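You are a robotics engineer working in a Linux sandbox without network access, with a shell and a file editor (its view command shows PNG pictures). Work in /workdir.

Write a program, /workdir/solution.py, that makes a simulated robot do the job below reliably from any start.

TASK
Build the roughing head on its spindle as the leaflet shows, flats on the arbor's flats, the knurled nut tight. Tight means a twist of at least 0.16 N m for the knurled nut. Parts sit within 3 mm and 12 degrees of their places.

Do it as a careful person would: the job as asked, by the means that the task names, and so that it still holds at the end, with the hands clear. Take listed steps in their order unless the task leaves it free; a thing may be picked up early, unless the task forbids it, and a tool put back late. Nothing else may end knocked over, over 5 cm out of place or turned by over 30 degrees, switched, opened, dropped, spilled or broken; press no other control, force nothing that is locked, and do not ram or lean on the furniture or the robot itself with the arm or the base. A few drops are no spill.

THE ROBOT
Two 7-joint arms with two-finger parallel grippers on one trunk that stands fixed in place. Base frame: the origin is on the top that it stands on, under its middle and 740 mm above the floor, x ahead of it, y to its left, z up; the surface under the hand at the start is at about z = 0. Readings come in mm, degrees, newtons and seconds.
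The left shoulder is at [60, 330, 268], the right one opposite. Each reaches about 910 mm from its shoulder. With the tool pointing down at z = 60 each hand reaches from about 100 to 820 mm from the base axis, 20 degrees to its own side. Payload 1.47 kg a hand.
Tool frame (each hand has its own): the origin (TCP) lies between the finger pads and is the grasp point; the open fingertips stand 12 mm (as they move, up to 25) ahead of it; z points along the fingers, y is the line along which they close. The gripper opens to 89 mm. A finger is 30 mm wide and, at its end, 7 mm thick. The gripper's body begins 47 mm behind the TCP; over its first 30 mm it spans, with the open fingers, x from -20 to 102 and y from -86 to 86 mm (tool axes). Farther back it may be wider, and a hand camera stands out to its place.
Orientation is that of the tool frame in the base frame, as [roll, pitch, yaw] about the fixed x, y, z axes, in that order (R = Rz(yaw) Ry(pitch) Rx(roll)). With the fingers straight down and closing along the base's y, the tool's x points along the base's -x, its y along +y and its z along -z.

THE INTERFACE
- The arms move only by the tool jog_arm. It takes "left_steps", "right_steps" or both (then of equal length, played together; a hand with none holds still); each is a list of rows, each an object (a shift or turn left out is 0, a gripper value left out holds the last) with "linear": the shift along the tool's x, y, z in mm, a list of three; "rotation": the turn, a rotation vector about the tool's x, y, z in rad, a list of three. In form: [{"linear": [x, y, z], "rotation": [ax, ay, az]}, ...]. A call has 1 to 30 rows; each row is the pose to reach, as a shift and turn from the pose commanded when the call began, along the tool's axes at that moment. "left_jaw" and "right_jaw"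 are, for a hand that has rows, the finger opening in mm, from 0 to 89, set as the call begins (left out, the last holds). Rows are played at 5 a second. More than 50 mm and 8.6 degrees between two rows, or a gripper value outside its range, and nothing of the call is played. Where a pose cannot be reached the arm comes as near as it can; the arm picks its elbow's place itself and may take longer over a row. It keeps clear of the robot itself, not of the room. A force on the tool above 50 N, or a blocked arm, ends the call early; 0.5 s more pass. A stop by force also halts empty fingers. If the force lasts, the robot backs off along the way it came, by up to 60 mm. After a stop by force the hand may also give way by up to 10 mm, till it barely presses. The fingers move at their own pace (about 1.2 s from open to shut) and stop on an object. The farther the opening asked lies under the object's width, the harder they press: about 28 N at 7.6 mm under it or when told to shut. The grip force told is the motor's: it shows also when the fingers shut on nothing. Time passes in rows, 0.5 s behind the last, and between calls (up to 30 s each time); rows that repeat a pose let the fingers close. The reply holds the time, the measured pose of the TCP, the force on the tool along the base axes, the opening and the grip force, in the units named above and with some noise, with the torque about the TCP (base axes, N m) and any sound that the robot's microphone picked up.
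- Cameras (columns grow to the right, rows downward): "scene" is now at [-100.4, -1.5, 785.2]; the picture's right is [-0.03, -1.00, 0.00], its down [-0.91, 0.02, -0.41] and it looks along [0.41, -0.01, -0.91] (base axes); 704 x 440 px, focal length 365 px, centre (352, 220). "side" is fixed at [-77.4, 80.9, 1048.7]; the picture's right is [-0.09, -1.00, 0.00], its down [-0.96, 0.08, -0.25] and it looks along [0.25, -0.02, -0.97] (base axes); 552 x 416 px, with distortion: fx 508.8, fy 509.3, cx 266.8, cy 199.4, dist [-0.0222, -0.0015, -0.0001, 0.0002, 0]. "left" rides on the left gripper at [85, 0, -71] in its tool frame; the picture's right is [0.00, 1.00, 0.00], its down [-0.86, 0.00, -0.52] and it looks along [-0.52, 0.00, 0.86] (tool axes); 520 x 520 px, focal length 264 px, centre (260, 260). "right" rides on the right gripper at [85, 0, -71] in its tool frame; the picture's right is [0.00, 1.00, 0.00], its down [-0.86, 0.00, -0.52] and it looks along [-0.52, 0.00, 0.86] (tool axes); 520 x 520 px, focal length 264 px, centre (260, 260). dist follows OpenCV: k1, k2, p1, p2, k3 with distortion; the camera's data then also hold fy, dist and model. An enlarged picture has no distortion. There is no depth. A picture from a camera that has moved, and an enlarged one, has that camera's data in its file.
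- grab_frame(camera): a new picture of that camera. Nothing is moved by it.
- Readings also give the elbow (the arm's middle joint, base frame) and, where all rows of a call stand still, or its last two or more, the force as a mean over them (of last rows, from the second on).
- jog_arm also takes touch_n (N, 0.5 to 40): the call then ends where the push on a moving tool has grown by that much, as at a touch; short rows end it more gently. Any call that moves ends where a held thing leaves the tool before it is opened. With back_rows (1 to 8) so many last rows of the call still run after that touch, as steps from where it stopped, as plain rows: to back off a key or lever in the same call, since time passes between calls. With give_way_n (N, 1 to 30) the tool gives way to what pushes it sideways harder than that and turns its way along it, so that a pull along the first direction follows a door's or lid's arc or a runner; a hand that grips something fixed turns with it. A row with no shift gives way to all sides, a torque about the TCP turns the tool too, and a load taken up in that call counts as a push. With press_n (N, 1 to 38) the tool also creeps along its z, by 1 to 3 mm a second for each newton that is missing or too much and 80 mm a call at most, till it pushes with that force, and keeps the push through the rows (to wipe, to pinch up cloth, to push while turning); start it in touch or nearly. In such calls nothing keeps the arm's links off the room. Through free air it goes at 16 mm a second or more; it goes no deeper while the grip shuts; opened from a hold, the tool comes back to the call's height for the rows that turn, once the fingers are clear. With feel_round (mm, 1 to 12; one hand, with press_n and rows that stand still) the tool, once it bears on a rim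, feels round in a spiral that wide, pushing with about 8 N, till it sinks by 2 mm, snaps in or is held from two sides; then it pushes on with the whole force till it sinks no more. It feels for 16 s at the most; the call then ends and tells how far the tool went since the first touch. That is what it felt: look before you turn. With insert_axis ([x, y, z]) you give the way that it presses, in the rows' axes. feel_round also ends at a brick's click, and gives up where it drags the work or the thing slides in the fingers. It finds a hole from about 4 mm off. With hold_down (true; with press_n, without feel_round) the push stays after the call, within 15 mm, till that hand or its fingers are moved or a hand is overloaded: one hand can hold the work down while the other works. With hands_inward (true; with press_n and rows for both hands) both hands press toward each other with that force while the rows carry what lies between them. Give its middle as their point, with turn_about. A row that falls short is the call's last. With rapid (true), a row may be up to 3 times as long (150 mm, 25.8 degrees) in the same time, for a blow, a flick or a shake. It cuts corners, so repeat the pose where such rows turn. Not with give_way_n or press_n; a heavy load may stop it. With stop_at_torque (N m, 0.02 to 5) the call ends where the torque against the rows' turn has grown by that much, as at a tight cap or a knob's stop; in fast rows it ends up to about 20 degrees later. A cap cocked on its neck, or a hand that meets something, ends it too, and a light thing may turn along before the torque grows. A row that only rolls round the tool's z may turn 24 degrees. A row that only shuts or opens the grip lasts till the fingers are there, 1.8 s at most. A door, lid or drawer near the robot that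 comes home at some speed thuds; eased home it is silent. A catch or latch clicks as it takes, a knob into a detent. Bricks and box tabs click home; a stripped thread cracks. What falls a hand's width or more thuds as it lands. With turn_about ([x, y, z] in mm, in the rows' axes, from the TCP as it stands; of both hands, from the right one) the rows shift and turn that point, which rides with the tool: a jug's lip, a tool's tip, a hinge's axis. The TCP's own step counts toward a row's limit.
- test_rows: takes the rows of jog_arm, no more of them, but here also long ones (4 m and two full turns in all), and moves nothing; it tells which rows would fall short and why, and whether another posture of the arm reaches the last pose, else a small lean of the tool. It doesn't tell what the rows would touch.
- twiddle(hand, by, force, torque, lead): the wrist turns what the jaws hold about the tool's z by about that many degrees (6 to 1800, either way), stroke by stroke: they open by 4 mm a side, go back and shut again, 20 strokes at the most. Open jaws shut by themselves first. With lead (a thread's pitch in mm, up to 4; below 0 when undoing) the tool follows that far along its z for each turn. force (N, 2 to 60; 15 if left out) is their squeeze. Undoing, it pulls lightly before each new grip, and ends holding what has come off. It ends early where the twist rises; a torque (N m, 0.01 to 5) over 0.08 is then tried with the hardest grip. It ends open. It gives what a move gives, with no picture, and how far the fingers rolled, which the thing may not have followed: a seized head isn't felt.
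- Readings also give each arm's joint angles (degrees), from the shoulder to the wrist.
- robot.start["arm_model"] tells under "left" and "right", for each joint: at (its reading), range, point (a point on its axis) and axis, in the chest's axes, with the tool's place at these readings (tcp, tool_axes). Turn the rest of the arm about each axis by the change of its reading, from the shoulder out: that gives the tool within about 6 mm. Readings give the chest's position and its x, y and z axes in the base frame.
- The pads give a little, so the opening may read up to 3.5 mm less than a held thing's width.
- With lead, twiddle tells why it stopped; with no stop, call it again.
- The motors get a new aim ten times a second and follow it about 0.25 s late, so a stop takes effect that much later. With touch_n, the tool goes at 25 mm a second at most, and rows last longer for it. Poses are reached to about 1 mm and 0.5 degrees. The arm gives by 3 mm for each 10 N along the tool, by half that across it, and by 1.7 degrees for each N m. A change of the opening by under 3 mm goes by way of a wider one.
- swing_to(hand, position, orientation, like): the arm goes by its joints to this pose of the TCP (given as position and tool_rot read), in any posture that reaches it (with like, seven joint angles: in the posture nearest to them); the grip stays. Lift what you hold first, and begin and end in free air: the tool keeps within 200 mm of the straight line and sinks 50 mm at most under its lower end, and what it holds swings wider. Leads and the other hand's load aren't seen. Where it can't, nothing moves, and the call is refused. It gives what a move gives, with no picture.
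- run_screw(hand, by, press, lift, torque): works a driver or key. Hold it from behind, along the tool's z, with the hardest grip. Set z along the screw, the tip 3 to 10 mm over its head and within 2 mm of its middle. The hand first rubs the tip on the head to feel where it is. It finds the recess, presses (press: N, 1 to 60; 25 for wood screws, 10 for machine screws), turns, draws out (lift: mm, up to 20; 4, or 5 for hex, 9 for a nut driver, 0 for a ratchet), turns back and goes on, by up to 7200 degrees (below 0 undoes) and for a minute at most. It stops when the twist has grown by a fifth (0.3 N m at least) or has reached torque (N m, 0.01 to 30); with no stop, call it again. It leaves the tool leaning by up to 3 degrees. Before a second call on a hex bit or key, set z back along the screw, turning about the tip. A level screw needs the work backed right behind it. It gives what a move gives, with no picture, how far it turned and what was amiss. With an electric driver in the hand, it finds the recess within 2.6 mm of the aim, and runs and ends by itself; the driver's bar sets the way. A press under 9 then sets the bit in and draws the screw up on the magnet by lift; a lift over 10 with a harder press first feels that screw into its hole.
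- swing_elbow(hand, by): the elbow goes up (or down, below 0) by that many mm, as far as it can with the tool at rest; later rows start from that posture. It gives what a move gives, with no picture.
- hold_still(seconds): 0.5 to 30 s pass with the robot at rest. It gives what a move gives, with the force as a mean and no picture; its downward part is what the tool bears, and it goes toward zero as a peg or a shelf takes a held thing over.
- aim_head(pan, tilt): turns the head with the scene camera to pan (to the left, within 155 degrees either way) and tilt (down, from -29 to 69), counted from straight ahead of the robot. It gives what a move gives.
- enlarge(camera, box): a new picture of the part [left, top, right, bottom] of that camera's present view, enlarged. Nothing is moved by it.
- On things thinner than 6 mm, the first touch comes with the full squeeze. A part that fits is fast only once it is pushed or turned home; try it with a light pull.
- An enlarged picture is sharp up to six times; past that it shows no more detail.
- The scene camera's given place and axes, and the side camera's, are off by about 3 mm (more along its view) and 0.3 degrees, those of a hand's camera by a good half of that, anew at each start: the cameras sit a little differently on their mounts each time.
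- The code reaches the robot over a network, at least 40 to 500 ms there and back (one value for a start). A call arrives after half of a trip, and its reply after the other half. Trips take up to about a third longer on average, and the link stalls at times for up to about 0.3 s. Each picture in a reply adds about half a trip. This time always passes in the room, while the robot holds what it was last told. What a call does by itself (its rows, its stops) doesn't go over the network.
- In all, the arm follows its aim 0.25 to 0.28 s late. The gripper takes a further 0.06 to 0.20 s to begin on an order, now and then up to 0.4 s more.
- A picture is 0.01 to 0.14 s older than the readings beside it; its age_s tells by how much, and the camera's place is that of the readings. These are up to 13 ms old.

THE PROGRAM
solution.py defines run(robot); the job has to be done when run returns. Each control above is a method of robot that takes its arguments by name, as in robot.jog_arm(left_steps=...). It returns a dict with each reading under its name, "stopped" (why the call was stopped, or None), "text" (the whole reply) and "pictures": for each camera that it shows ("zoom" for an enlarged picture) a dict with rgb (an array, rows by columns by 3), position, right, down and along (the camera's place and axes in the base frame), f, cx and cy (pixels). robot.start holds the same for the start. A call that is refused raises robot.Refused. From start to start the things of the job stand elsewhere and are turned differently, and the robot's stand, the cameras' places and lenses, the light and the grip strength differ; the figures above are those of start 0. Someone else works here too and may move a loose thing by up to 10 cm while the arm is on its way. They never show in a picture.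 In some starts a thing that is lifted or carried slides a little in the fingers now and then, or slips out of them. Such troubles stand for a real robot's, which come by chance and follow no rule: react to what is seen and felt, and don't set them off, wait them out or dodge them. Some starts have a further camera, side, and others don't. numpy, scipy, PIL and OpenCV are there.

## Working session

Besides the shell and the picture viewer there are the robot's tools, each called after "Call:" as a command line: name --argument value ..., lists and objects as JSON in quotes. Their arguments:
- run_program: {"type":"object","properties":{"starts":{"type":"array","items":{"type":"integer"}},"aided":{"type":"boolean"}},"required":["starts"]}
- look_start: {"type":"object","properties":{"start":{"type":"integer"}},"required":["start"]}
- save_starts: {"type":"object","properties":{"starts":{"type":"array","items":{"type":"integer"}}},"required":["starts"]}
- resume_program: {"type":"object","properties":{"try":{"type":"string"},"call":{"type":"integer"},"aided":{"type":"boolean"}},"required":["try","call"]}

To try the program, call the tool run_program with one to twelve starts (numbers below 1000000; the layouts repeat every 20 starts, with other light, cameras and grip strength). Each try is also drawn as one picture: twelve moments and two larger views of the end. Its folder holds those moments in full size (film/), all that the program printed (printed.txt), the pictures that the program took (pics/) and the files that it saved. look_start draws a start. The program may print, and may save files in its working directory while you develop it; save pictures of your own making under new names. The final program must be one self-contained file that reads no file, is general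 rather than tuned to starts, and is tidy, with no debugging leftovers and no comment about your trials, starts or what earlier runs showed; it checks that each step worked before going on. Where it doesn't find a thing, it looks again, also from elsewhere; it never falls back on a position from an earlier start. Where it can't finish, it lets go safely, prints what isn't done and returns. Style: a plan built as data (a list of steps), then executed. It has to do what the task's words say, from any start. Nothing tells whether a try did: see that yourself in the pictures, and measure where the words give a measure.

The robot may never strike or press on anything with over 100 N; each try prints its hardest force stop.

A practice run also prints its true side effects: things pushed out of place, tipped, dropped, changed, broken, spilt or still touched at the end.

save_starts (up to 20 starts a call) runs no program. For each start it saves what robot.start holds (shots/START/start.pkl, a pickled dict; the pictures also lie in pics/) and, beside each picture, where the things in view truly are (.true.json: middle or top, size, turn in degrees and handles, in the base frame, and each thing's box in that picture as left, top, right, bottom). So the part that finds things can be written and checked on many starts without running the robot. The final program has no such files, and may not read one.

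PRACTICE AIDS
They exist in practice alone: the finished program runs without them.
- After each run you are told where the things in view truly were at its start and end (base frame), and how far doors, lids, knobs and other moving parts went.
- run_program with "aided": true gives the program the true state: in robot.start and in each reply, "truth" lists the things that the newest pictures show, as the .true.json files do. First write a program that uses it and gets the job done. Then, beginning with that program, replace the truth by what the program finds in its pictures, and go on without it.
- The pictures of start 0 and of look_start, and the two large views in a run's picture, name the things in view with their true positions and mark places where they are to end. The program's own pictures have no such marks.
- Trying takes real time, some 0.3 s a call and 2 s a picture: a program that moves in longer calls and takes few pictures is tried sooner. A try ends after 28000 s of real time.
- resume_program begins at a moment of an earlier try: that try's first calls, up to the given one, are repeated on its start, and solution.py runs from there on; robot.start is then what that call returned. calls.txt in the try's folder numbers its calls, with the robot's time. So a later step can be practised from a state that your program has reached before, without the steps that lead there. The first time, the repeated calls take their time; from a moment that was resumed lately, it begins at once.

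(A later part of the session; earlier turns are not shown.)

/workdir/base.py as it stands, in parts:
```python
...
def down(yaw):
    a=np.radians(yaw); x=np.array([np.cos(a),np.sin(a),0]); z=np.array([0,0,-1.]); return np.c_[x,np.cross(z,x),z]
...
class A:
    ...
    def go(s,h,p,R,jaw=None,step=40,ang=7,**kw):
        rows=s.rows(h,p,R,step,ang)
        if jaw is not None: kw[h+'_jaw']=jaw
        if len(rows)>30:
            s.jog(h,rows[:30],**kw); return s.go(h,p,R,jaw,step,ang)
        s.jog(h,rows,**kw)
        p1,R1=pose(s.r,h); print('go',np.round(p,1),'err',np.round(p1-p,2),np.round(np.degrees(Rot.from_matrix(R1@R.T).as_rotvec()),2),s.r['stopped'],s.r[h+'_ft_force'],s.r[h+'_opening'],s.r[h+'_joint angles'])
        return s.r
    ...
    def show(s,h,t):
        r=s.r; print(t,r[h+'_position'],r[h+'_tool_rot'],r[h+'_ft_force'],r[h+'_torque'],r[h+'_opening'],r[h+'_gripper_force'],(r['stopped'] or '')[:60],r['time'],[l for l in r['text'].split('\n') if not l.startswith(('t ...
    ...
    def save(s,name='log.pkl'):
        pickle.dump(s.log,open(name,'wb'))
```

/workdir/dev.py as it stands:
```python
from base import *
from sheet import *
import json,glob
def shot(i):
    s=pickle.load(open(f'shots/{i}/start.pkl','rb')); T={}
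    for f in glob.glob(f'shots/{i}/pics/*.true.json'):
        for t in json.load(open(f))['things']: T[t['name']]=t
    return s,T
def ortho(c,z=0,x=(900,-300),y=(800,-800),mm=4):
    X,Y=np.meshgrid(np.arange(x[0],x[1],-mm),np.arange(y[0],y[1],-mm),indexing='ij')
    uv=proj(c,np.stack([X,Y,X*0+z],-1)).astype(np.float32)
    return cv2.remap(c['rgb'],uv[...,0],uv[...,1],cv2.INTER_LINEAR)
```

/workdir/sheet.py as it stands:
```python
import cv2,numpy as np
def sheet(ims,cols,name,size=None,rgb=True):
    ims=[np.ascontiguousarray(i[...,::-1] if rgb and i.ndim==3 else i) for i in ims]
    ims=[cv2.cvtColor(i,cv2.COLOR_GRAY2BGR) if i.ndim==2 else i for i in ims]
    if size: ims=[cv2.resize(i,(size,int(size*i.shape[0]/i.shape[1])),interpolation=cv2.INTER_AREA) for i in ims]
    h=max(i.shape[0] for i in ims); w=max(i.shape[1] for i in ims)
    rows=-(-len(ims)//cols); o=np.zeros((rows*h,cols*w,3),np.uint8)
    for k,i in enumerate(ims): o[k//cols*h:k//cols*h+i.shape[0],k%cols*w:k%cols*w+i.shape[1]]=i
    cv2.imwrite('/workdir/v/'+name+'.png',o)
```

View /workdir/v/a.png

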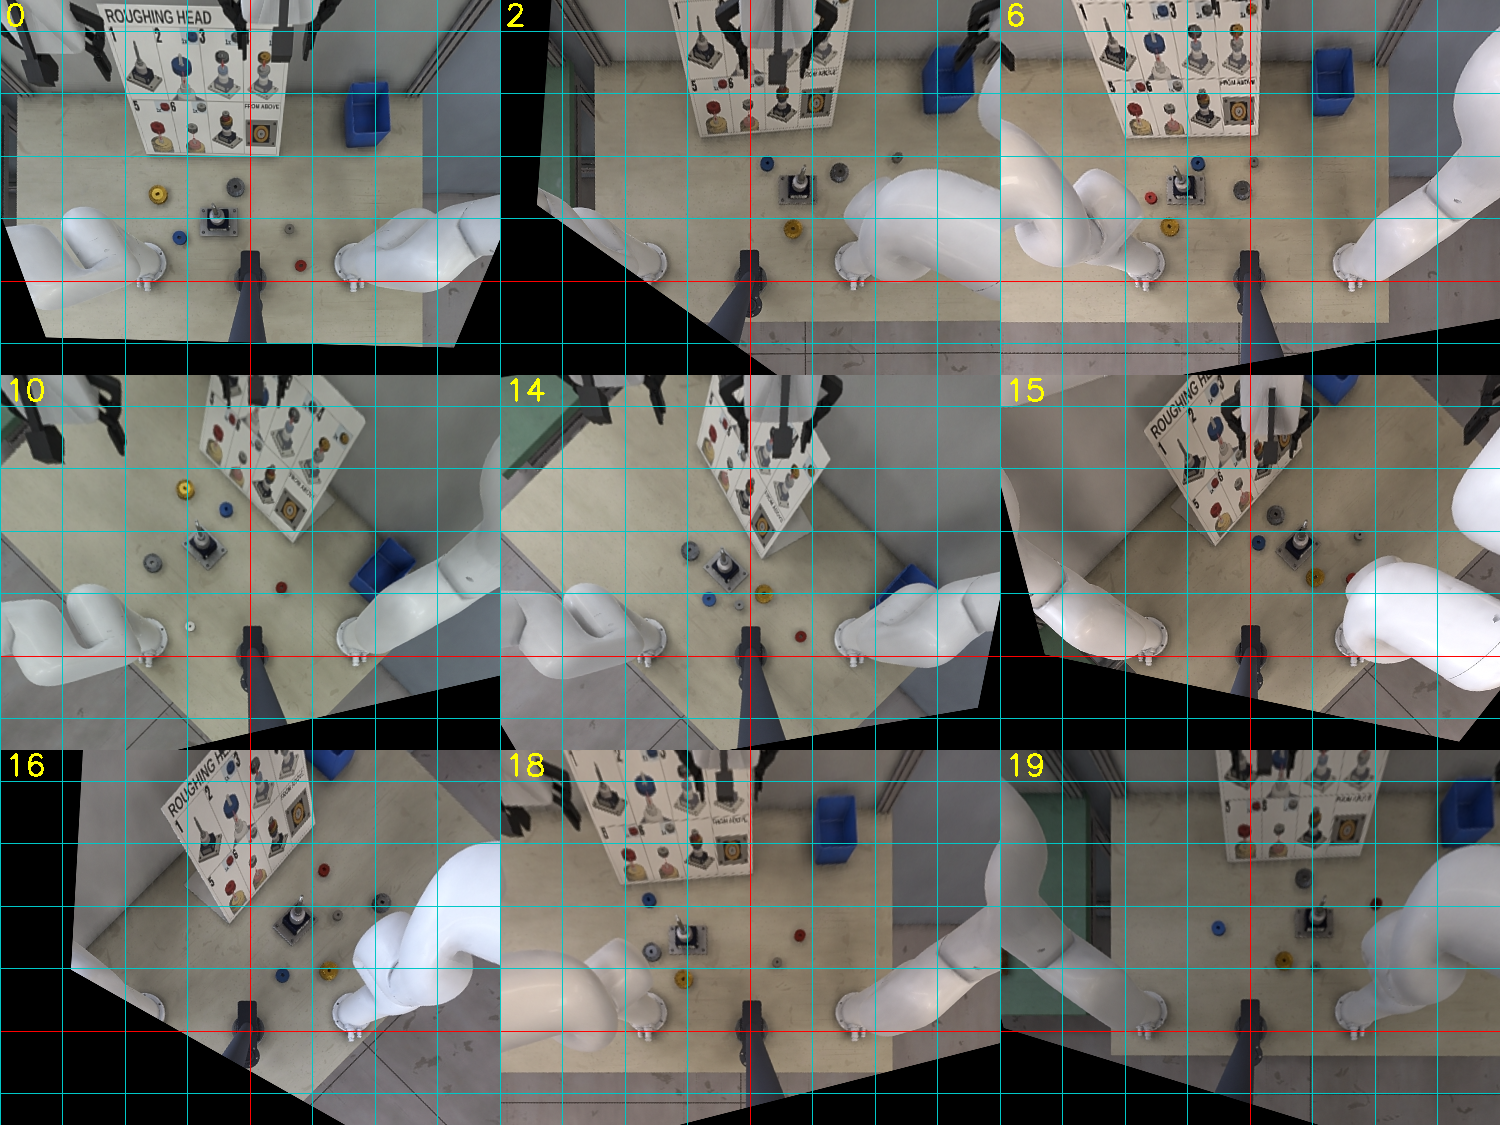

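```bash
cd /workdir; cat base.py > solution.py; cat >> solution.py <<'EOF'
def wrap(a,p=360): return (a+p/2)%p-p/2
def run(robot):
    a=A(robot)
    a.go('left',[300,400,400],down(90)); a.go('left',[300,400,400],down(0))
    a.go('right',[330,-40,400],down(90)); a.go('right',[330,-40,400],down(0))
    a.go('right',[330,-40,330],Rot.from_euler('y',25,degrees=True).as_matrix()@down(0))
    a.log.append(robot.grab_frame(camera='right')['pictures']['right'])
    a.go('right',[200,-260,330],Rot.from_euler('z',-60,degrees=True).as_matrix()@Rot.from_euler('y',25,degrees=True).as_matrix()@down(0))
    a.log.append(robot.grab_frame(camera='right')['pictures']['right']); a.save()
    a.go('right',[300,-400,400],down(0))
    pts=[(51,-160),(88,-201),(53,-113),(140,-239),(183,-317),(230,-375),(136,2),(95,-173),(149,-177),(193,-254),(132,-130)]
    for h in ('right','left'):
        sg=1 if h=='left' else -1
        a.go(h,[300,sg*100,250],down(-sg*45))
        for P in pts:
            az=np.degrees(np.arctan2(P[1]-sg*330,P[0]-60))
            for rel in range(-150,151,30):
                p0,R0=a.cmd[h]; y0=-sg*45; y1=y0+wrap(az-y0)+rel
                way=[(p0+(np.array([*P,200])-p0)*k/4,down(y0+(y1-y0)*k/4)) for k in range(1,5)]+[(np.array([*P,z]),down(y1)) for z in (100,25)]
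                rows=[dict(linear=(R0.T@(p-p0)).tolist(),rotation=Rot.from_matrix(R0.T@R).as_rotvec().tolist()) for p,R in way]
                try: t=robot.test_rows(**{h+'_steps':rows})['text']
                except robot.Refused as e: t='REF '+str(e)
                print('T',h,P,rel,round(wrap(y1)),t)
        a.go(h,[300,sg*400,400],down(0))
EOF
```

```text
(no output)
```

Call:
run_program --starts '[0]' --aided true

```text
start 0: the program ran to its end; ended at 46 s after 255 calls; force stops 0; side effects: none; picture: runs/006_start0/film.png
truly, at the start (base frame, mm): back flange middle [139.0, 224.0, 6.0], turned -109.0 degrees; steel wire wheel middle [299.0, 47.0, 7.0], turned -162.0 degrees; brass wire wheel middle [275.0, 293.0, 7.0], turned -64.0 degrees; front flange middle [51.0, -160.0, 6.0], turned 101.0 degrees; knurled nut middle [166.0, -123.0, 8.0], turned 132.0 degrees; leaflet middle [497.0, 119.0, 133.0], turned -91.0 degrees
truly, at the end (base frame, mm): back flange middle [139.0, 224.0, 6.0], turned -109.0 degrees; steel wire wheel middle [299.0, 47.0, 7.0], turned -162.0 degrees; brass wire wheel middle [275.0, 293.0, 7.0], turned -64.0 degrees; front flange middle [51.0, -160.0, 6.0], turned 101.0 degrees; knurled nut middle [166.0, -123.0, 8.0], turned 132.0 degrees; parts bin middle [500.0, -350.0, 35.0], turned -87.0 degrees
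; short by 122.0 mm and 57.0 degrees; another posture of the arm reaches the last pose)
T left (132, -130) -150 129 left hand would fall short: row 1, 2, 4, 5, 6 (row 1: the arm would meet the robot's body; short by 148.0 mm and 158.0 degrees; another posture of the arm reaches the last pose)
T left (132, -130) -120 159 left hand would fall short: row 1, 2, 4, 5, 6 (row 1: the arm would meet the robot's body; short by 148.0 mm and 150.0 degrees; another posture of the arm reaches the last pose)
T left (132, -130) -90 -171 left hand would fall short: row 1, 2, 3, 4 (row 1: the arm would meet the robot's body; short by 148.0 mm and 143.0 degrees; another posture of the arm reaches the last pose)
T left (132, -130) -60 -141 left hand would fall short: row 1, 2, 3, 4, 5, 6 (row 1: the arm would meet the robot's body; short by 148.0 mm and 135.0 degrees; another posture of the arm reaches the last pose)
T left (132, -130) -30 -111 left hand would fall short: row 1, 2, 3, 4, 5, 6 (row 1: the arm would meet the robot's body; short by 148.0 mm and 128.0 degrees; another posture of the arm reaches the last pose)
T left (132, -130) 0 -81 left hand would fall short: row 1, 2, 3, 4, 5, 6 (row 1: the arm would meet the robot's body; short by 148.0 mm and 120.0 degrees; another posture of the arm reaches the last pose)
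T left (132, -130) 30 -51 left hand would fall short: row 1, 2, 3, 4, 5, 6 (row 1: the arm would meet the robot's body; short by 148.0 mm and 113.0 degrees; another posture of the arm reaches the last pose)
T left (132, -130) 60 -21 left hand would fall short: row 1, 2, 3, 4, 5, 6 (row 1: the arm would meet the robot's body; short by 148.0 mm and 105.0 degrees; another posture of the arm reaches the last pose)
T left (132, -130) 90 9 left hand would fall short: row 1, 2, 3, 4, 5, 6 (row 1: the arm would meet the robot's body; short by 148.0 mm and 98.0 degrees; another posture of the arm reaches the last pose)
T left (132, -130) 120 39 left hand would fall short: row 1, 2, 3, 4, 5, 6 (row 1: the arm would meet the robot's body; short by 102.0 mm and 62.0 degrees; another posture of the arm reaches the last pose)
T left (132, -130) 150 69 left hand would fall short: row 1, 2, 3, 4, 5, 6 (row 1: the arm would meet the robot's body; short by 99.0 mm and 56.0 degrees; another posture of the arm reaches the last pose)
go [300 400 400] err [-0.2  0.3 -0.1] [3.00e-02 1.50e-01 6.64e+01] None [-0.1, 0.4, -0.3] 88.9 [160.0, -94.7, -1.0, 102.7, -6.9, 171.8, -140.3]
```

```bash
cd /workdir; grep ^go runs/006_start0/printed.txt | cut -c1-200; cat > showT.py <<'EOF'
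import re,sys,collections
D=collections.defaultdict(list); why=collections.Counter()
for l in open(sys.argv[1]):
    m=re.match(r'T (\S+) (\(.*?\)) (\S+) (\S+) (.*)',l)
    if not m: continue
    t=m[5]
    if 'every row' in t: c='ok'
    else:
        w=re.search(r'short: row ([\d, ]+) \(row \d+: (.*?); short by ([\d.]+) mm and ([\d.]+) degrees(.*)\)',t)
        if not w: c=t[:30]
        else:
            why[w[2]+w[5]]+=1; c=w[1].replace(', ','').strip()+('B' if 'body' in w[2] else 'J' if 'joint' in w[2] else 'O' if 'other' in w[2] else '?')+str(round(float(w[3])))+('p' if 'posture' in w[5] else 'l' if 'lean' in w[5] else '')
    D[m[1],m[2]].append(c)
for k,v in D.items(): print(k[0],k[1].ljust(12),' '.join(x.ljust(9) for x in v))
for w,n in why.most_common(12): print(n,w)
EOF
python showT.py runs/006_start0/printed.txt | grep -v ^left;python -c "
from sheet import *
import pickle,glob
L=pickle.load(open('runs/006_start0/log.pkl','rb'))
sheet([l['rgb'] for l in L],2,'a')
"
```

```text
go [300 400 400] err [ 0.3 -0.3 -0.7] [-0.1 -0.2 -0.1] None [-0.4, 0.2, 0.6] 88.9 [151.1, -94.7, -3.8, 104.5, -22.2, 169.5, -140.6]
go [300 400 400] err [ 0.   0.3 -0.1] [3.00e-02 1.50e-01 6.63e+01] None [-0.3, 0.3, 0.2] 88.9 [160.1, -94.7, -0.9, 102.6, -6.9, 171.8, -140.4]
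go [330 -40 400] err [-0.6  0.4  0.4] [-0.1  0.2  0.1] None [-0.2, -0.4, -0.7] 88.9 [32.5, -14.4, 12.1, 103.2, 3.1, 91.1, -45.9]
go [330 -40 400] err [-0.4  0.  -0.3] [ 0.   0.1 -0.2] None [0.9, -0.1, 0.1] 88.9 [21.3, -15.5, 21.1, 103.5, 5.6, 91.1, 42.0]
go [330 -40 330] err [-0.5 -0.1  0.2] [-0.  -0.2 -0.1] None [0.2, 0.2, -0.8] 88.9 [19.6, -0.5, 17.7, 100.3, 15.2, 100.0, 37.4]
go [ 200 -260  330] err [-0.6 -0.4 -0.6] [ 0.31 -0.14 -0.23] None [-0.9, 0.5, 0.5] 88.9 [-1.0, -57.6, -4.3, 143.9, 18.3, 106.7, 60.6]
go [ 300 -400  400] err [ 0.1 -0.5 -0.3] [ 0.2  0.1 -0. ] None [0.2, -0.6, -0.2] 88.9 [18.8, -45.3, -18.9, 122.8, -13.4, 100.7, 2.8]
go [ 300 -100  250] err [-1.1  1.7  1. ] [ 0.07  0.07 -0.2 ] None [-1.4, -0.1, -0.1] 88.9 [41.4, -27.9, 2.3, 139.4, 1.3, 68.5, -1.9]
go [ 300 -400  400] err [-3.1 -0.1  0.2] [ 0.1  0.1 -0. ] None [0.3, -0.7, -0.2] 88.9 [18.8, -45.9, -18.7, 123.0, -13.5, 101.1, 2.9]
go [300 100 250] err [-2.000e-01  3.003e+02  1.499e+02] [9.000e-02 1.400e-01 1.114e+02] None [-0.5, 0.0, -1.0] 88.9 [160.0, -94.7, -1.0, 102.7, -6.9, 171.8, -140.3]
go [300 400 400] err [-0.2  0.3 -0.1] [3.00e-02 1.50e-01 6.64e+01] None [-0.1, 0.4, -0.3] 88.9 [160.0, -94.7, -1.0, 102.7, -6.9, 171.8, -140.3]
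right (51, -160)   6J74p     6J20p     6J20p     6J20p     6J20p     6J20p     6J20p     6J9p      6J10p     6J10p     456B6p   
right (88, -201)   456B12p   456B30p   456B22p   456B6p    56J10p    56J10p    56J10p    56B44p    456B36p   456B17p   456B24p  
right (53, -113)   ok        ok        ok        ok        ok        ok        6B11p     ok        ok        ok        56B10p   
right (140, -239)  456B16p   456B27p   456B31p   456B16p   56B46p    456B3p    456B6p    456B13p   456B35p   456B27p   456B10p  
right (183, -317)  456B28p   456B19p   456B46p   456B21p   56B43p    56B45p    56B41p    456B4p    456B40p   456B42p   456B11p  
right (230, -375)  456B10p   6B6p      6B6p      6B8p      ok        6B8p      6B8p      6B8p      6B8p      6B8p      ok       
right (136, 2)     ok        ok        ok        ok        ok        ok        ok        ok        ok        ok        ok       
right (95, -173)   56B19p    6J37p     6J38p     6J38p     6J38p     6J38p     6J38p     6J37p     6J39p     6J38p     456B8p   
right (149, -177)  6J62p     6B24p     6B23p     6B24p     6B14p     ok        6B5p      ok        ok        ok        ok       
right (193, -254)  56B99p    6J53p     56B35p    6J48p     6J57p     6J57p     6J57p     6J57p     56B45p    6J53p     6J53p    
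right (132, -130)  ok        ok        ok        ok        ok        ok        ok        ok        ok        ok        ok       
94 the arm would meet the robot's body; another posture of the arm reaches the last pose
27 joint 2, 4 at its end (1 is at the shoulder); another posture of the arm reaches the last pose
23 the arm would meet the robot's body; no clear posture reaches the last pose from here
3 the arm would meet the robot's body; no clear posture reaches the last pose from here; it does with the tool turned by [-13.0, 7.0, 0.0] degrees about the base axes
3 the arm would meet the robot's body; no clear posture reaches the last pose from here; it does with the tool turned by [-10.0, -11.0, 0.0] degrees about the base axes
3 the arm would meet the robot's body; no clear posture reaches the last pose from here; it does with the tool turned by [-14.0, -5.0, 0.0] degrees about the base axes
3 the arm would meet the robot's body; no clear posture reaches the last pose from here; it does with the tool turned by [-13.0, -8.0, 0.0] degrees about the base axes
2 joint 4, 7 at its end (1 is at the shoulder); another posture of the arm reaches the last pose
2 joint 4 at its end (1 is at the shoulder); another posture of the arm reaches the last pose
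2 the arm would meet the robot's body; no clear posture reaches the last pose from here; it does with the tool turned by [-15.0, 3.0, 0.0] degrees about the base axes
2 the arm would meet the robot's body; no clear posture reaches the last pose from here; it does with the tool turned by [3.0, 15.0, 0.0] degrees about the base axes
2 the arm would meet the robot's body; no clear posture reaches the last pose from here; it does with the tool turned by [-13.0, 8.0, 0.0] degrees about the base axes
```

View /workdir/v/a.png

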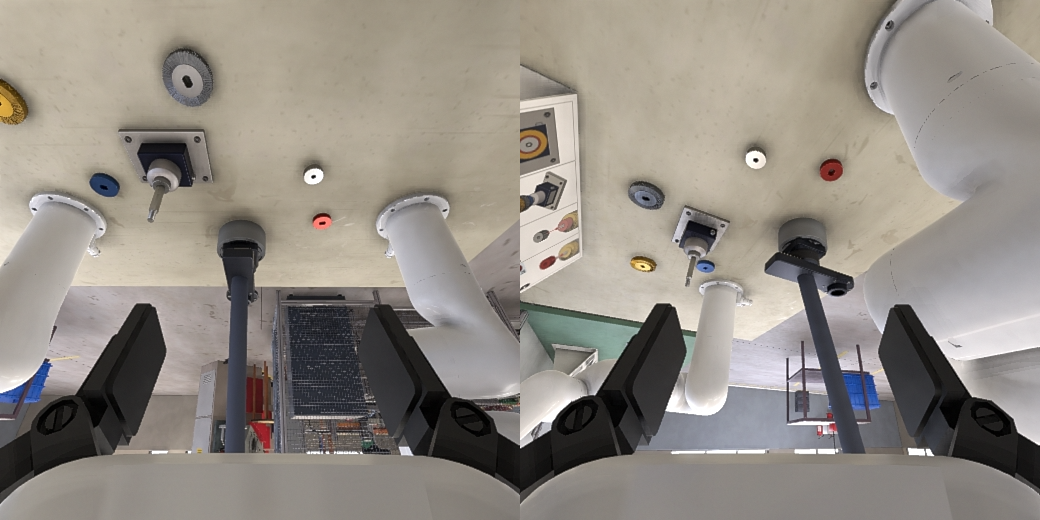

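```bash
cd /workdir; cat base.py > solution.py; cat >> solution.py <<'EOF'
def wrap(a,p=360): return (a+p/2)%p-p/2
def run(robot):
    a=A(robot)
    def swing(h,az,r,z,rel):
        sg=1 if h=='left' else -1
        p=np.array([60+r*np.cos(np.radians(az)),sg*330+r*np.sin(np.radians(az)),z]); R=down(az+rel)
        try:
            a.r=robot.swing_to(hand=h,position=p.tolist(),orientation=Rot.from_matrix(R).as_euler('xyz',degrees=True).tolist(),like=[-sg*az,-40,0,120,0,95,sg*rel]); a.cmd[h]=(p,R); a.show(h,'swing'); print(a.r[h+'_joint angles'],a.r[h+'_elbow'])
        except robot.Refused as e: print('REF',e)
    pts=[(51,-160),(88,-201),(53,-113),(140,-239),(183,-317),(230,-375),(95,-173),(149,-177),(193,-254),(151,-200),(246,-321),(287,-449),(283,-492)]
    swing('left',0,280,400,0)
    swing('right',0,280,400,0)
    for park in (-45,-100):
        swing('right',park,250,420,0)
        h='left'; sg=1
        swing(h,-55,400,300,0)
        for P in pts:
            az=np.degrees(np.arctan2(P[1]-sg*330,P[0]-60))
            for rel in range(-150,151,30):
                p0,R0=a.cmd[h]; y0=-55; y1=y0+wrap(az-y0)+rel
                way=[(p0+(np.array([*P,200])-p0)*k/4,down(y0+(y1-y0)*k/4)) for k in range(1,5)]+[(np.array([*P,z]),down(y1)) for z in (100,25)]
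                rows=[dict(linear=(R0.T@(p-p0)).tolist(),rotation=Rot.from_matrix(R0.T@R).as_rotvec().tolist()) for p,R in way]
                try: t=robot.test_rows(**{h+'_steps':rows})['text']
                except robot.Refused as e: t='REF '+str(e)
                print('T',h+str(park),P,rel,round(wrap(y1)),t)
EOF
```

```text
(no output)
```

Call:
run_program --starts '[0]'

```text
start 0: the program ran to its end; ended at 37 s after 292 calls; force stops 0; side effects: none; picture: runs/007_start0/film.png
truly, at the start (base frame, mm): back flange middle [139.0, 224.0, 6.0], turned -109.0 degrees; steel wire wheel middle [299.0, 47.0, 7.0], turned -162.0 degrees; brass wire wheel middle [275.0, 293.0, 7.0], turned -64.0 degrees; front flange middle [51.0, -160.0, 6.0], turned 101.0 degrees; knurled nut middle [166.0, -123.0, 8.0], turned 132.0 degrees; leaflet middle [497.0, 119.0, 133.0], turned -91.0 degrees
truly, at the end (base frame, mm): back flange middle [139.0, 224.0, 6.0], turned -109.0 degrees; steel wire wheel middle [299.0, 47.0, 7.0], turned -162.0 degrees; brass wire wheel middle [275.0, 293.0, 7.0], turned -64.0 degrees; front flange middle [51.0, -160.0, 6.0], turned 101.0 degrees; knurled nut middle [166.0, -123.0, 8.0], turned 132.0 degrees; leaflet middle [497.0, 119.0, 133.0], turned -91.0 degrees
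re)
T left-100 (287, -449) 120 46 left hand would fall short: row 3, 4, 5, 6 (row 3: the arm is stretched; short by 14.0 mm and 3.0 degrees; no clear posture reaches the last pose from here)
T left-100 (287, -449) 150 76 left hand would fall short: row 3, 4, 5, 6 (row 3: the arm is stretched; short by 14.0 mm and 4.0 degrees; no clear posture reaches the last pose from here)
T left-100 (283, -492) -150 135 left hand would fall short: row 2, 3, 4, 5, 6 (row 2: the arm would meet the other arm; short by 5.0 mm and 2.0 degrees; no clear posture reaches the last pose from here)
T left-100 (283, -492) -120 165 left hand would fall short: row 3, 4, 5, 6 (row 3: the arm is stretched; short by 49.0 mm and 13.0 degrees; no clear posture reaches the last pose from here)
T left-100 (283, -492) -90 -165 left hand would fall short: row 3, 4, 5, 6 (row 3: the arm is stretched; short by 49.0 mm and 11.0 degrees; no clear posture reaches the last pose from here)
T left-100 (283, -492) -60 -135 left hand would fall short: row 3, 4, 5, 6 (row 3: the arm would meet the other arm; short by 71.0 mm and 12.0 degrees; no clear posture reaches the last pose from here)
T left-100 (283, -492) -30 -105 left hand would fall short: row 3, 4, 5, 6 (row 3: the arm would meet the other arm; short by 105.0 mm and 10.0 degrees; no clear posture reaches the last pose from here)
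T left-100 (283, -492) 0 -75 left hand would fall short: row 3, 4, 5, 6 (row 3: the arm would meet the other arm; short by 108.0 mm and 4.0 degrees; no clear posture reaches the last pose from here)
T left-100 (283, -492) 30 -45 left hand would fall short: row 3, 4, 5, 6 (row 3: the arm is stretched; short by 48.0 mm and 1.0 degrees; no clear posture reaches the last pose from here)
T left-100 (283, -492) 60 -15 left hand would fall short: row 3, 4, 5, 6 (row 3: the arm is stretched; short by 48.0 mm and 3.0 degrees; no clear posture reaches the last pose from here)
T left-100 (283, -492) 90 15 left hand would fall short: row 3, 4, 5, 6 (row 3: the arm is stretched; short by 48.0 mm and 7.0 degrees; no clear posture reaches the last pose from here)
T left-100 (283, -492) 120 45 left hand would fall short: row 3, 4, 5, 6 (row 3: the arm is stretched; short by 48.0 mm and 9.0 degrees; no clear posture reaches the last pose from here)
T left-100 (283, -492) 150 75 left hand would fall short: row 3, 4, 5, 6 (row 3: the arm is stretched; short by 48.0 mm and 12.0 degrees; no clear posture reaches the last pose from here)
```

```bash
cd /workdir; grep -v ^T runs/007_start0/printed.txt | cut -c1-220;  python showT.py runs/007_start0/printed.txt | cut -c1-150
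```

```text
swing [340.4, 330.0, 400.0] [-180.0, 0.1, 0.0] [-0.5, 0.3, 0.6] [0.01, 0.0, 0.04] 88.9 0.0  3.8 []
[4.2, -35.8, -2.5, 120.1, -1.5, 95.7, 1.9] [-67.7, 341.6, 536.3]
swing [340.5, -329.9, 399.1] [-179.9, -0.1, -0.3] [0.0, 0.5, -0.1] [-0.02, 0.01, -0.02] 88.9 0.0  7.2 []
[3.8, -36.0, -2.4, 120.5, -1.4, 95.4, 2.0] [-69.2, -341.6, 533.3]
swing [236.2, -507.0, 419.9] [-179.7, -0.1, -45.1] [-1.1, -0.5, -0.4] [-0.01, -0.02, -0.03] 88.9 0.0  9.0 []
[-43.4, -40.0, -1.1, 119.1, -0.5, 100.8, 0.8] [-45.1, -230.4, 526.3]
swing [289.2, 1.6, 299.4] [-179.7, 0.3, -54.9] [0.4, -1.0, 0.2] [0.0, -0.02, 0.0] 88.9 0.0  10.4 []
[33.8, -15.9, 18.8, 120.6, 4.9, 74.9, -4.3] [22.3, 332.0, 562.0]
swing [16.3, -576.3, 419.9] [-179.9, 0.1, -100.2] [-0.5, -1.3, 0.2] [-0.03, 0.01, -0.02] 88.9 0.1  24.1 []
[-96.7, -39.8, -1.9, 119.0, -1.1, 100.9, 1.8] [76.7, -182.9, 527.1]
swing [289.3, 1.9, 299.5] [180.0, -0.1, -54.9] [-0.6, 0.5, 0.5] [-0.03, 0.0, -0.01] 88.9 0.0  24.9 []
[33.8, -16.3, 18.6, 121.0, 5.3, 74.5, -4.6] [25.3, 335.9, 564.0]
left-45 (51, -160)   3456O20p  3456O8p   3456O49p  3456O49p  3456O48p  3456O30p  456O70p   3456O7p   3456O24p  3456O17p  456O66p  
left-45 (88, -201)   3456O22p  3456O54p  3456O62p  3456O60p  3456O43p  3456O18p  3456O17p  3456O44p  3456O44p  3456O15p  3456O5p  
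left-45 (53, -113)   46O57p    ok        ok        34O9p     3456O9p   456O71p   45O36p    ok        ok        ok        ok       
left-45 (140, -239)  3456O28p  3456O61p  3456O58p  3456O41p  3456O17p  3456O24p  3456O44p  3456O42p  3456O19p  3456O7p   3456O9p  
left-45 (183, -317)  3456O79p  3456O71p  3456O48p  3456O6p   3456O46p  3456O59p  3456O58p  3456O30p  3456O12p  3456O4p   3456O4p  
left-45 (230, -375)  3456O58p  456O91p   456?32p   456O91p   3456O34p  456?30p   456?30p   456?30p   456?30p   456?31p   456O67p  
left-45 (95, -173)   3456O10p  456O65p   3456O43p  3456O43p  3456O31p  3456O4p   456O46p   3456O19p  3456O21p  456O54p   456O51p  
left-45 (149, -177)  456O52p   456O34p   3456O23p  3456O19p  456O59p   456O24p   456O56p   456O60p   456O33p   456O30p   456O28p  
left-45 (193, -254)  3456O33p  3456O41p  3456O30p  3456O3p   456O56p   3456O17p  3456O20p  456O63p   456O50p   456O47p   456O42p  
left-45 (151, -200)  456O59p   3456O30p  3456O35p  3456O25p  456O66p   456O42p   3456O12p  3456O14p  456O48p   456O47p   456O45p  
left-45 (246, -321)  3456O17p  3456O4p   56O95p    ok        456O69p   ok        ok        ok        ok        ok        456O31p  
left-45 (287, -449)  3456?14p  3456?15p  3456?14p  3456?14p  3456?14p  3456?14p  3456?14p  3456?14p  3456?14p  3456?14p  3456?13p 
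left-45 (283, -492)  3456?49p  3456?49p  3456?49p  3456?48p  3456?48p  3456?48p  3456?48p  3456?48p  3456?48p  3456?48p  3456?48p 
left-100 (51, -160)   3456O47p  3456O47p  3456O48p  3456O46p  3456O56p  3456O48p  3456O48p  3456O48p  3456O48p  3456O46p  3456O48p 
left-100 (88, -201)   3456O58p  3456O58p  3456O77p  3456O77p  3456O69p  3456O60p  3456O60p  3456O60p  3456O60p  3456O59p  3456O58p 
left-100 (53, -113)   456B51p   456O49p   456O60p   456O60p   456O59p   456O59p   456O58p   456O58p   456O58p   456O59p   456O58p  
left-100 (140, -239)  3456O44p  23456O9p  23456O8p  3456O73p  3456O51p  3456O46p  3456O46p  3456O55p  3456O52p  3456O45p  3456O45p 
left-100 (183, -317)  23456O29p 23456O25p 23456O12p 3456O64p  3456O51p  3456O78p  3456O89p  3456O89p  3456O48p  3456O51p  3456O56p 
left-100 (230, -375)  23456O32p 23456O12p 3456O80p  3456O43p  3456O85p  3456O98p  3456O95p  3456O67p  3456O47p  3456O34p  3456O42p 
left-100 (95, -173)   3456O37p  3456O39p  3456O38p  3456O52p  3456O50p  3456O40p  3456O40p  3456O40p  3456O40p  3456O39p  3456O38p 
left-100 (149, -177)  3456O8p   3456O9p   3456O36p  3456O36p  3456O22p  3456O12p  3456O12p  3456O12p  3456O12p  3456O9p   3456O9p  
left-100 (193, -254)  3456O68p  3456O71p  3456O66p  3456O46p  3456O11p  3456O15p  3456O37p  3456O34p  3456O8p   3456O10p  3456O11p 
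left-100 (151, -200)  3456O17p  3456O18p  3456O52p  3456O49p  3456O31p  3456O21p  3456O21p  3456O21p  3456O21p  3456O18p  3456O18p 
left-100 (246, -321)  23456O4p  3456O81p  3456O47p  456O80p   3456O17p  3456O38p  3456O24p  456O61p   456O60p   456O58p   456O31p  
left-100 (287, -449)  3456O106p 3456O54p  3456?14p  3456?12p  3456O62p  3456?14p  3456?14p  3456?11p  3456?13p  3456?14p  3456?14p 
left-100 (283, -492)  23456O5p  3456?49p  3456?49p  3456O71p  3456O105p 3456O108p 3456?48p  3456?48p  3456?48p  3456?48p  3456?48p 
59 the arm would meet the other arm; another posture of the arm reaches the last pose
37 the arm is stretched; no clear posture reaches the last pose from here
27 the arm would meet the other arm; no clear posture reaches the last pose from here
11 the arm would meet the other arm; no clear posture reaches the last pose from here; it does with the tool turned by [-14.0, 4.0, 0.0] degrees about
9 the arm would meet the other arm; no clear posture reaches the last pose from here; it does with the tool turned by [-15.0, -3.0, 0.0] degrees about
7 the arm would meet the other arm; no clear posture reaches the last pose from here; it does with the tool turned by [-10.0, 11.0, 0.0] degrees about
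5 the arm would meet the other arm; no clear posture reaches the last pose from here; it does with the tool turned by [-11.0, -10.0, 0.0] degrees abou
5 the arm would meet the other arm; no clear posture reaches the last pose from here; it does with the tool turned by [-15.0, -1.0, 0.0] degrees about
5 the arm would meet the other arm; no clear posture reaches the last pose from here; it does with the tool turned by [-13.0, -8.0, 0.0] degrees about
5 the arm would meet the other arm; no clear posture reaches the last pose from here; it does with the tool turned by [-14.0, -5.0, 0.0] degrees about
5 the arm would meet the other arm; no clear posture reaches the last pose from here; it does with the tool turned by [-14.0, 5.0, 0.0] degrees about 
4 the arm would meet the other arm; no clear posture reaches the last pose from here; it does with the tool turned by [-9.0, -12.0, 0.0] degrees about
```

```bash
cd /workdir; cat > kin.py <<'EOF'
def rotm(axis,deg):
    a=np.radians(deg); x,y,z=axis; K=np.array([[0,-z,y],[z,0,-x],[-y,x,0]])
    return np.eye(3)+np.sin(a)*K+(1-np.cos(a))*K@K
class Kin:
    def __init__(s,start,h):
        m=start['arm_model'][h]; s.at=np.array(m['at']); s.lo,s.hi=np.array(m['range']).T
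        o=np.array([0,0,268.]); s.pt=np.array(m['point'])+o; s.ax=np.array(m['axis']); s.ax/=np.linalg.norm(s.ax,axis=1)[:,None]
        s.tcp=np.array(m['tcp'])+o; s.R=np.array(m['tool_axes']).T
    def fk(s,q):
        R=np.eye(3); t=np.zeros(3); P=[]; A=[]
        for i in range(7):
            P.append(R@s.pt[i]+t); A.append(R@s.ax[i])
            Q=rotm(s.ax[i],q[i]-s.at[i]); t=t+R@(s.pt[i]-Q@s.pt[i]); R=R@Q
        return R@s.tcp+t,R@s.R,np.array(P),np.array(A)
    def ik(s,p,R,q,fixed=()):
        q=np.array(q,float); free=[i for i in range(7) if i not in fixed]
        for it in range(80):
            p0,R0,P,A=s.fk(q); e=np.r_[p-p0,200*Rot.from_matrix(R@R0.T).as_rotvec()]
            if np.linalg.norm(e)<.2: return q
            J=np.vstack([np.cross(A,p0-P).T,200*A.T])[:,free]
            d=J.T@np.linalg.solve(J@J.T+25*np.eye(6),e); d*=min(1,.3/np.abs(d).max()); q[free]+=np.degrees(d)
        return None
EOF
cat > t.py <<'EOF'
from dev import *
exec(open('kin.py').read())
s,T=shot(0); k=Kin(s,'right'); np.set_printoptions(suppress=True,precision=0,linewidth=150)
for r in (122,140,170,200,260):
  for z in (25,200):
    p=np.array([60+r,-330,z]); q=k.ik(np.array([60+260,-330,z]),down(0),[0,-10,0,150,0,40,0],(4,))
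    print(r,z)
    for j5 in range(10,181,10):
        q[4]=j5; rr=max(r,260-j5*2); q2=k.ik(np.array([60+rr,-330,z]),down(0),q,(4,))
        if q2 is None: continue
        q=q2
        if j5%30==0 and rr==r: print('   ',q,k.fk(q)[2][3],k.fk(q)[2][4])
EOF
python t.py
```

```text
122 25
122 200
    [-225. -101.  -28.  168.  150.  248.  -51.] [ 286. -523.  255.] [ 135. -270.  447.]
    [-180. -115.   -0.  171.  180.  236.    0.] [ 348. -330.  192.] [ 106. -330.  447.]
140 25
    [ -9. -68.  55. 194.  60.  61. -22.] [-191. -247.  405.] [ 129. -302.  272.]
    [-19. -95.  91. 191.  90.  95. -30.] [-199. -186.  242.] [ 134. -291.  272.]
    [  -8. -120.  128.  194.  120.  127.  -22.] [-170. -256.   95.] [ 129. -302.  272.]
    [  -1. -121.  156.  196.  150.  135.  -10.] [-166. -306.   76.] [ 125. -317.  272.]
    [   0. -120.  180.  197.  180.  137.    0.] [-168. -331.   76.] [ 124. -330.  272.]
140 200
    [-217. -109.  -27.  167.  150.  240.  -44.] [ 308. -486.  216.] [ 145. -278.  447.]
    [-180. -119.   -0.  170.  180.  231.    0.] [ 341. -330.  171.] [ 124. -330.  447.]
170 25
    [-25. -48.  56. 185.  60.  45. -32.] [-100. -206.  487.] [ 165. -290.  272.]
    [-41. -95.  90. 183.  90.  95. -43.] [-126.  -99.  244.] [ 175. -278.  272.]
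    [ -25. -139.  125.  185.  120.  141.  -32.] [ -78. -220.   28.] [ 165. -290.  272.]
    [  -8. -145.  156.  188.  150.  152.  -15.] [ -67. -291.    2.] [ 157. -310.  272.]
    [   0. -145.  180.  189.  180.  154.    0.] [ -67. -330.   -1.] [ 154. -330.  272.]
170 200
    [-208. -118.  -25.  165.  150.  229.  -36.] [ 318. -442.  171.] [ 169. -285.  447.]
    [-180. -125.   -0.  168.  180.  223.    0.] [ 330. -330.  143.] [ 154. -330.  447.]
200 25
    [-16. -28.  28. 182.  30.  27. -18.] [ -28. -280.  548.] [ 188. -307.  272.]
    [-38. -39.  61. 179.  60.  39. -36.] [ -40. -193.  513.] [ 199. -285.  272.]
    [-54. -94.  90. 176.  90.  94. -49.] [-71. -63. 247.] [ 211. -272.  272.]
    [ -38. -147.  118.  179.  120.  146.  -36.] [ -21. -207.   10.] [ 199. -285.  272.]
    [ -15. -156.  152.  182.  150.  157.  -17.] [ -10. -286.  -18.] [ 188. -307.  272.]
    [   0. -156.  180.  183.  180.  159.    0.] [  -9. -330.  -22.] [ 184. -330.  272.]
200 200
    [-41. -71.  32. 163.  30.  85. -32.] [-118. -136.  407.] [ 196. -289.  447.]
    [-202. -125.  -23.  163.  150.  220.  -32.] [ 316. -411.  140.] [ 196. -289.  447.]
    [-180. -129.   -0.  165.  180.  216.    0.] [ 320. -330.  123.] [ 184. -330.  447.]
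260 25
    [-39. -15.  48. 170.  30.  23. -20.] [  50. -272.  560.] [ 249. -304.  272.]
    [-63. -32.  78. 167.  60.  37. -41.] [  39. -175.  521.] [ 263. -280.  272.]
    [-71. -93.  89. 164.  90.  93. -54.] [ 12. -36. 254.] [ 276. -268.  272.]
    [ -65. -151.   99.  167.  120.  146.  -41.] [  51. -186.    8.] [ 263. -280.  272.]
    [ -43. -167.  128.  170.  150.  159.  -20.] [  63. -277.  -25.] [ 249. -304.  272.]
    [   0. -171.  180.  171.  180.  162.    0.] [  64. -330.  -30.] [ 244. -330.  272.]
260 200
    [-43. -53.  37. 155.  30.  74. -28.] [ -71. -163.  476.] [ 253. -294.  447.]
    [ -93. -103.   49.  149.   60.  121.  -66.] [116. -39. 236.] [ 289. -261.  447.]
    [-215. -120.  -39.  149.  120.  219.  -66.] [ 304. -459.  157.] [ 289. -261.  447.]
    [-192. -132.  -17.  155.  150.  205.  -28.] [ 308. -367.  108.] [ 253. -294.  447.]
    [-180. -134.   -0.  157.  180.  203.    0.] [ 307. -330.  101.] [ 244. -330.  447.]
```

```bash
cd /workdir; cat > t.py <<'EOF'
from dev import *
exec(open('kin.py').read())
s,T=shot(0); k=Kin(s,'right'); np.set_printoptions(suppress=True,precision=0,linewidth=150)
for r in (122,170,220,450):
  for z in (25,200):
    p=np.array([60+r,-330,z]); print(r,z)
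    for j5 in (170,150,130,110,90):
        q=k.ik(p,down(0),[0,-10,0,160,j5,-30,j5],(4,))
        if q is not None: print('   ',q,k.fk(q)[2][3],k.fk(q)[2][4],'ok' if np.all((q>k.lo)&(q<k.hi)) else '')
EOF
python t.py
```

```text
122 25
    [ 26. -10. -21. 169. 170. -21. 195.] [  66. -348.  565.] [ 255. -310.  272.] 
    [ 61. -16. -45. 171. 150. -23. 225.] [  69. -389.  560.] [ 236. -276.  272.] 
    [ 80. -28. -56. 176. 130. -31. 253.] [  83. -449.  540.] [ 204. -257.  272.] 
    [ 94. -51. -70. 180. 110. -51. 275.] [ 126. -543.  465.] [ 176. -254.  272.] 
    [101. -94. -90. 182.  90. -94. 283.] [ 169. -606.  245.] [ 164. -256.  272.] 
122 200
    [ 27. -41. -14. 156. 170. -65. 201.] [ -73. -411.  522.] [ 253. -303.  447.] 
    [ 80. -62. -34. 160. 150. -80. 249.] [  48. -571.  442.] [ 209. -259.  447.] 
170 25
    [ 76.  -4. -72. 160. 170. -22. 194.] [ 108. -345.  561.] [ 304. -312.  272.] 
    [ 88. -12. -76. 162. 150. -24. 220.] [ 110. -381.  557.] [ 288. -281.  272.] 
    [ 93. -24. -75. 166. 130. -30. 245.] [ 117. -432.  542.] [ 262. -261.  272.] 
    [ 99. -45. -79. 170. 110. -48. 266.] [ 143. -521.  481.] [ 236. -254.  272.] 
    [-77.  94.  90. 172.  90. -94. 276.] [ 179. -602.  250.] [ 223. -254.  272.] 
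170 200
    [ 27. -30. -18. 148. 170. -61. 196.] [ -24. -391.  547.] [ 303. -308.  447.] 
    [ 71. -46. -41. 151. 150. -70. 231.] [  31. -516.  499.] [ 278. -271.  447.] 
220 25
    [-30.   8.  33. 150. 170. -24. 192.] [ 145. -346.  553.] [ 354. -314.  272.] 
    [ 120.  -14. -110.  152.  150.  -27.  217.] [ 147. -381.  548.] [ 341. -285.  272.] 
    [110. -25. -95. 155. 130. -33. 240.] [ 152. -431.  533.] [ 318. -264.  272.] 
    [107. -46. -89. 159. 110. -50. 259.] [ 171. -515.  473.] [ 294. -255.  272.] 
    [-73.  93.  91. 162.  90. -93. 269.] [ 196. -594.  256.] [ 282. -254.  272.] 
220 200
    [ 34. -20. -26. 139. 170. -59. 194.] [  28. -379.  560.] [ 354. -311.  447.] 
    [ 74. -36. -51. 142. 150. -66. 223.] [  60. -482.  524.] [ 336. -278.  447.] 
    [103. -69. -55. 147. 130. -89. 257.] [ 162. -577.  400.] [ 297. -256.  447.] 
450 25
    [ -7.  40.  11.  95. 170. -45. 188.] [ 289. -349.  458.] [ 585. -319.  272.] 
    [-21.  44.  33.  97. 150. -48. 205.] [ 289. -388.  449.] [ 579. -298.  272.] 
    [-34.  52.  53.  99. 130. -56. 220.] [ 291. -434.  424.] [ 568. -281.  272.] 
    [-43.  67.  73. 102. 110. -69. 232.] [ 295. -484.  367.] [ 557. -270.  272.] 
    [-47.  90.  91. 103.  90. -91. 236.] [ 298. -509.  268.] [ 552. -267.  272.] 
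450 200
    [-14.  28.  20.  86. 170. -68. 188.] [ 240. -355.  504.] [ 585. -319.  447.] 
    [ 146.  -36. -126.   87.  150.  -72.  204.] [ 247. -405.  487.] [ 579. -299.  447.] 
    [ 136.  -50. -101.   90.  130.  -82.  219.] [ 263. -454.  447.] [ 569. -282.  447.] 
    [135. -71. -81.  93. 110. -98. 231.] [ 290. -486.  373.] [ 558. -271.  447.] 
    [ 142.  -92.  -61.   94.   90. -119.  236.] [ 321. -473.  282.] [ 552. -267.  447.] 
```

```bash
cd /workdir; cat base.py > solution.py; cat >> solution.py <<'EOF'
def wrap(a,p=360): return (a+p/2)%p-p/2
def run(robot):
    a=A(robot)
    def swing(h,az,r,z,rel,like):
        sg=1 if h=='left' else -1
        p=np.array([60+r*np.cos(np.radians(az)),sg*330+r*np.sin(np.radians(az)),z]); R=down(az+rel)
        try:
            a.r=robot.swing_to(hand=h,position=p.tolist(),orientation=Rot.from_matrix(R).as_euler('xyz',degrees=True).tolist(),like=like); a.cmd[h]=(p,R); a.show(h,'swing'); print(a.r[h+'_joint angles'],a.r[h+'_elbow'])
        except robot.Refused as e: print('REF',e)
    pts=[(51,-160),(88,-201),(140,-239),(183,-317),(230,-375),(95,-173),(193,-254),(246,-321),(305,-207),(190,101)]
    swing('left',0,280,400,0,[0,-36,0,120,0,95,0])
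    swing('right',20,280,400,0,[20,-36,0,120,0,95,0])
    h='right'; sg=-1
    for fl in (1,-1):
        swing(h,40,260,230,0,[40+10*fl,-15,0,130,fl*150,-70,-fl*140])
        for P in pts:
            az=np.degrees(np.arctan2(P[1]-sg*330,P[0]-60))
            for rel in (-120,-90,-60,-40,-20,0,20,40,60,90,120):
                p0,R0=a.cmd[h]; y0=40; y1=y0+wrap(az-y0)+rel
                way=[(p0+(np.array([*P,200])-p0)*k/4,down(y0+(y1-y0)*k/4)) for k in range(1,5)]+[(np.array([*P,z]),down(y1)) for z in (100,25)]
                rows=[dict(linear=(R0.T@(p-p0)).tolist(),rotation=Rot.from_matrix(R0.T@R).as_rotvec().tolist()) for p,R in way]
                try: t=robot.test_rows(**{h+'_steps':rows})['text']
                except robot.Refused as e: t='REF '+str(e)
                print('T',h+str(fl),P,rel,round(wrap(y1)),t)
        for P in ((88,-201),(183,-317)):
            az=np.degrees(np.arctan2(P[1]-sg*330,P[0]-60))
            for z in (200,100,30,200): a.go(h,[*P,z],down(az-15*fl),jaw=70)
        a.go(h,[259,-163,230],down(40))
EOF
```

```text
(no output)
```

Call:
run_program --starts '[0]' --aided true

```text
start 0: the program ran to its end; ended at 63 s after 242 calls; force stops 0; side effects: none; picture: runs/008_start0/film.png
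truly, at the start (base frame, mm): back flange middle [139.0, 224.0, 6.0], turned -109.0 degrees; steel wire wheel middle [299.0, 47.0, 7.0], turned -162.0 degrees; brass wire wheel middle [275.0, 293.0, 7.0], turned -64.0 degrees; front flange middle [51.0, -160.0, 6.0], turned 101.0 degrees; knurled nut middle [166.0, -123.0, 8.0], turned 132.0 degrees; leaflet middle [497.0, 119.0, 133.0], turned -91.0 degrees
truly, at the end (base frame, mm): back flange middle [139.0, 224.0, 6.0], turned -109.0 degrees; steel wire wheel middle [299.0, 47.0, 7.0], turned -162.0 degrees; brass wire wheel middle [275.0, 293.0, 7.0], turned -64.0 degrees; front flange middle [51.0, -160.0, 6.0], turned 101.0 degrees; knurled nut middle [166.0, -123.0, 8.0], turned 132.0 degrees; parts bin middle [500.0, -350.0, 35.0], turned -87.0 degrees; leaflet middle [497.0, 119.0, 133.0], turned -91.0 degrees
w is in reach
T right-1 (305, -207) 40 67 every row is in reach
T right-1 (305, -207) 60 87 every row is in reach
T right-1 (305, -207) 90 117 every row is in reach
T right-1 (305, -207) 120 147 every row is in reach
T right-1 (190, 101) -120 -47 right hand would fall short: row 2, 3, 4, 5, 6 (row 2: the arm would meet the robot's body; short by 13.0 mm and 4.0 degrees; another posture of the arm reaches the last pose)
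T right-1 (190, 101) -90 -17 right hand would fall short: row 3, 4, 5, 6 (row 3: the arm would meet the robot's body; short by 47.0 mm and 10.0 degrees; another posture of the arm reaches the last pose)
T right-1 (190, 101) -60 13 right hand would fall short: row 4, 5, 6 (row 4: the arm would meet the robot's body; short by 59.0 mm and 5.0 degrees; another posture of the arm reaches the last pose)
T right-1 (190, 101) -40 33 every row is in reach
T right-1 (190, 101) -20 53 every row is in reach
T right-1 (190, 101) 0 73 every row is in reach
T right-1 (190, 101) 20 93 every row is in reach
T right-1 (190, 101) 40 113 every row is in reach
T right-1 (190, 101) 60 133 every row is in reach
T right-1 (190, 101) 90 163 every row is in reach
T right-1 (190, 101) 120 -167 every row is in reach
go [  88 -201  200] err [20.9  5.2  4.2] [ 0.2  -0.1  -6.85] None [0.5, 0.7, 0.5] 70.3 [23.3, -41.7, 25.5, 153.0, -161.8, -66.6, 129.6]
go [  88 -201  100] err [-0.7 -0.4 -1. ] [-0.22  0.29  0.35] None [1.0, 0.0, 0.4] 70.3 [39.9, -28.4, 25.6, 164.9, -162.2, -42.8, 136.3]
go [  88 -201   30] err [ 0.2 -0.7 -1. ] [-0.3  -0.02  0.25] None [-0.4, 0.1, 0.7] 70.3 [33.1, -11.0, 36.1, 167.4, -163.4, -22.7, 140.3]
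go [  88 -201  200] err [-0.9 -0.2 -2. ] [-0.1   0.09  0.35] None [-0.9, -0.5, 0.0] 70.3 [49.3, -38.8, 15.8, 154.5, -169.0, -63.9, 143.6]
go [ 183 -317  200] err [-81.1  98.   -1.6] [ 0.2   0.25 60.77] None [0.1, 0.1, -0.9] 70.3 [52.8, -40.4, 8.2, 156.1, -173.8, -64.3, 154.5]
go [ 183 -317  100] err [-81.1  98.2  98.5] [5.000e-02 2.300e-01 6.087e+01] None [0.0, -0.1, -0.1] 70.3 [52.8, -40.3, 8.3, 156.0, -173.8, -64.3, 154.5]
go [ 183 -317   30] err [-81.1  98.2 168.5] [5.000e-02 2.300e-01 6.087e+01] None [0.0, 0.8, -0.8] 70.3 [52.8, -40.3, 8.3, 156.0, -173.8, -64.3, 154.5]
go [ 183 -317  200] err [-81.1  98.2  -1.5] [5.000e-02 2.300e-01 6.087e+01] None [-0.6, 0.7, -0.4] 70.3 [52.8, -40.3, 8.3, 156.0, -173.8, -64.3, 154.5]
go [ 259 -163  230] err [ 0.1  0.3 -1. ] [-0.08 -0.06 -0.1 ] None [0.2, 0.1, 0.1] 70.3 [-7.5, -14.9, 39.6, 128.7, -169.6, -63.3, 166.5]
```

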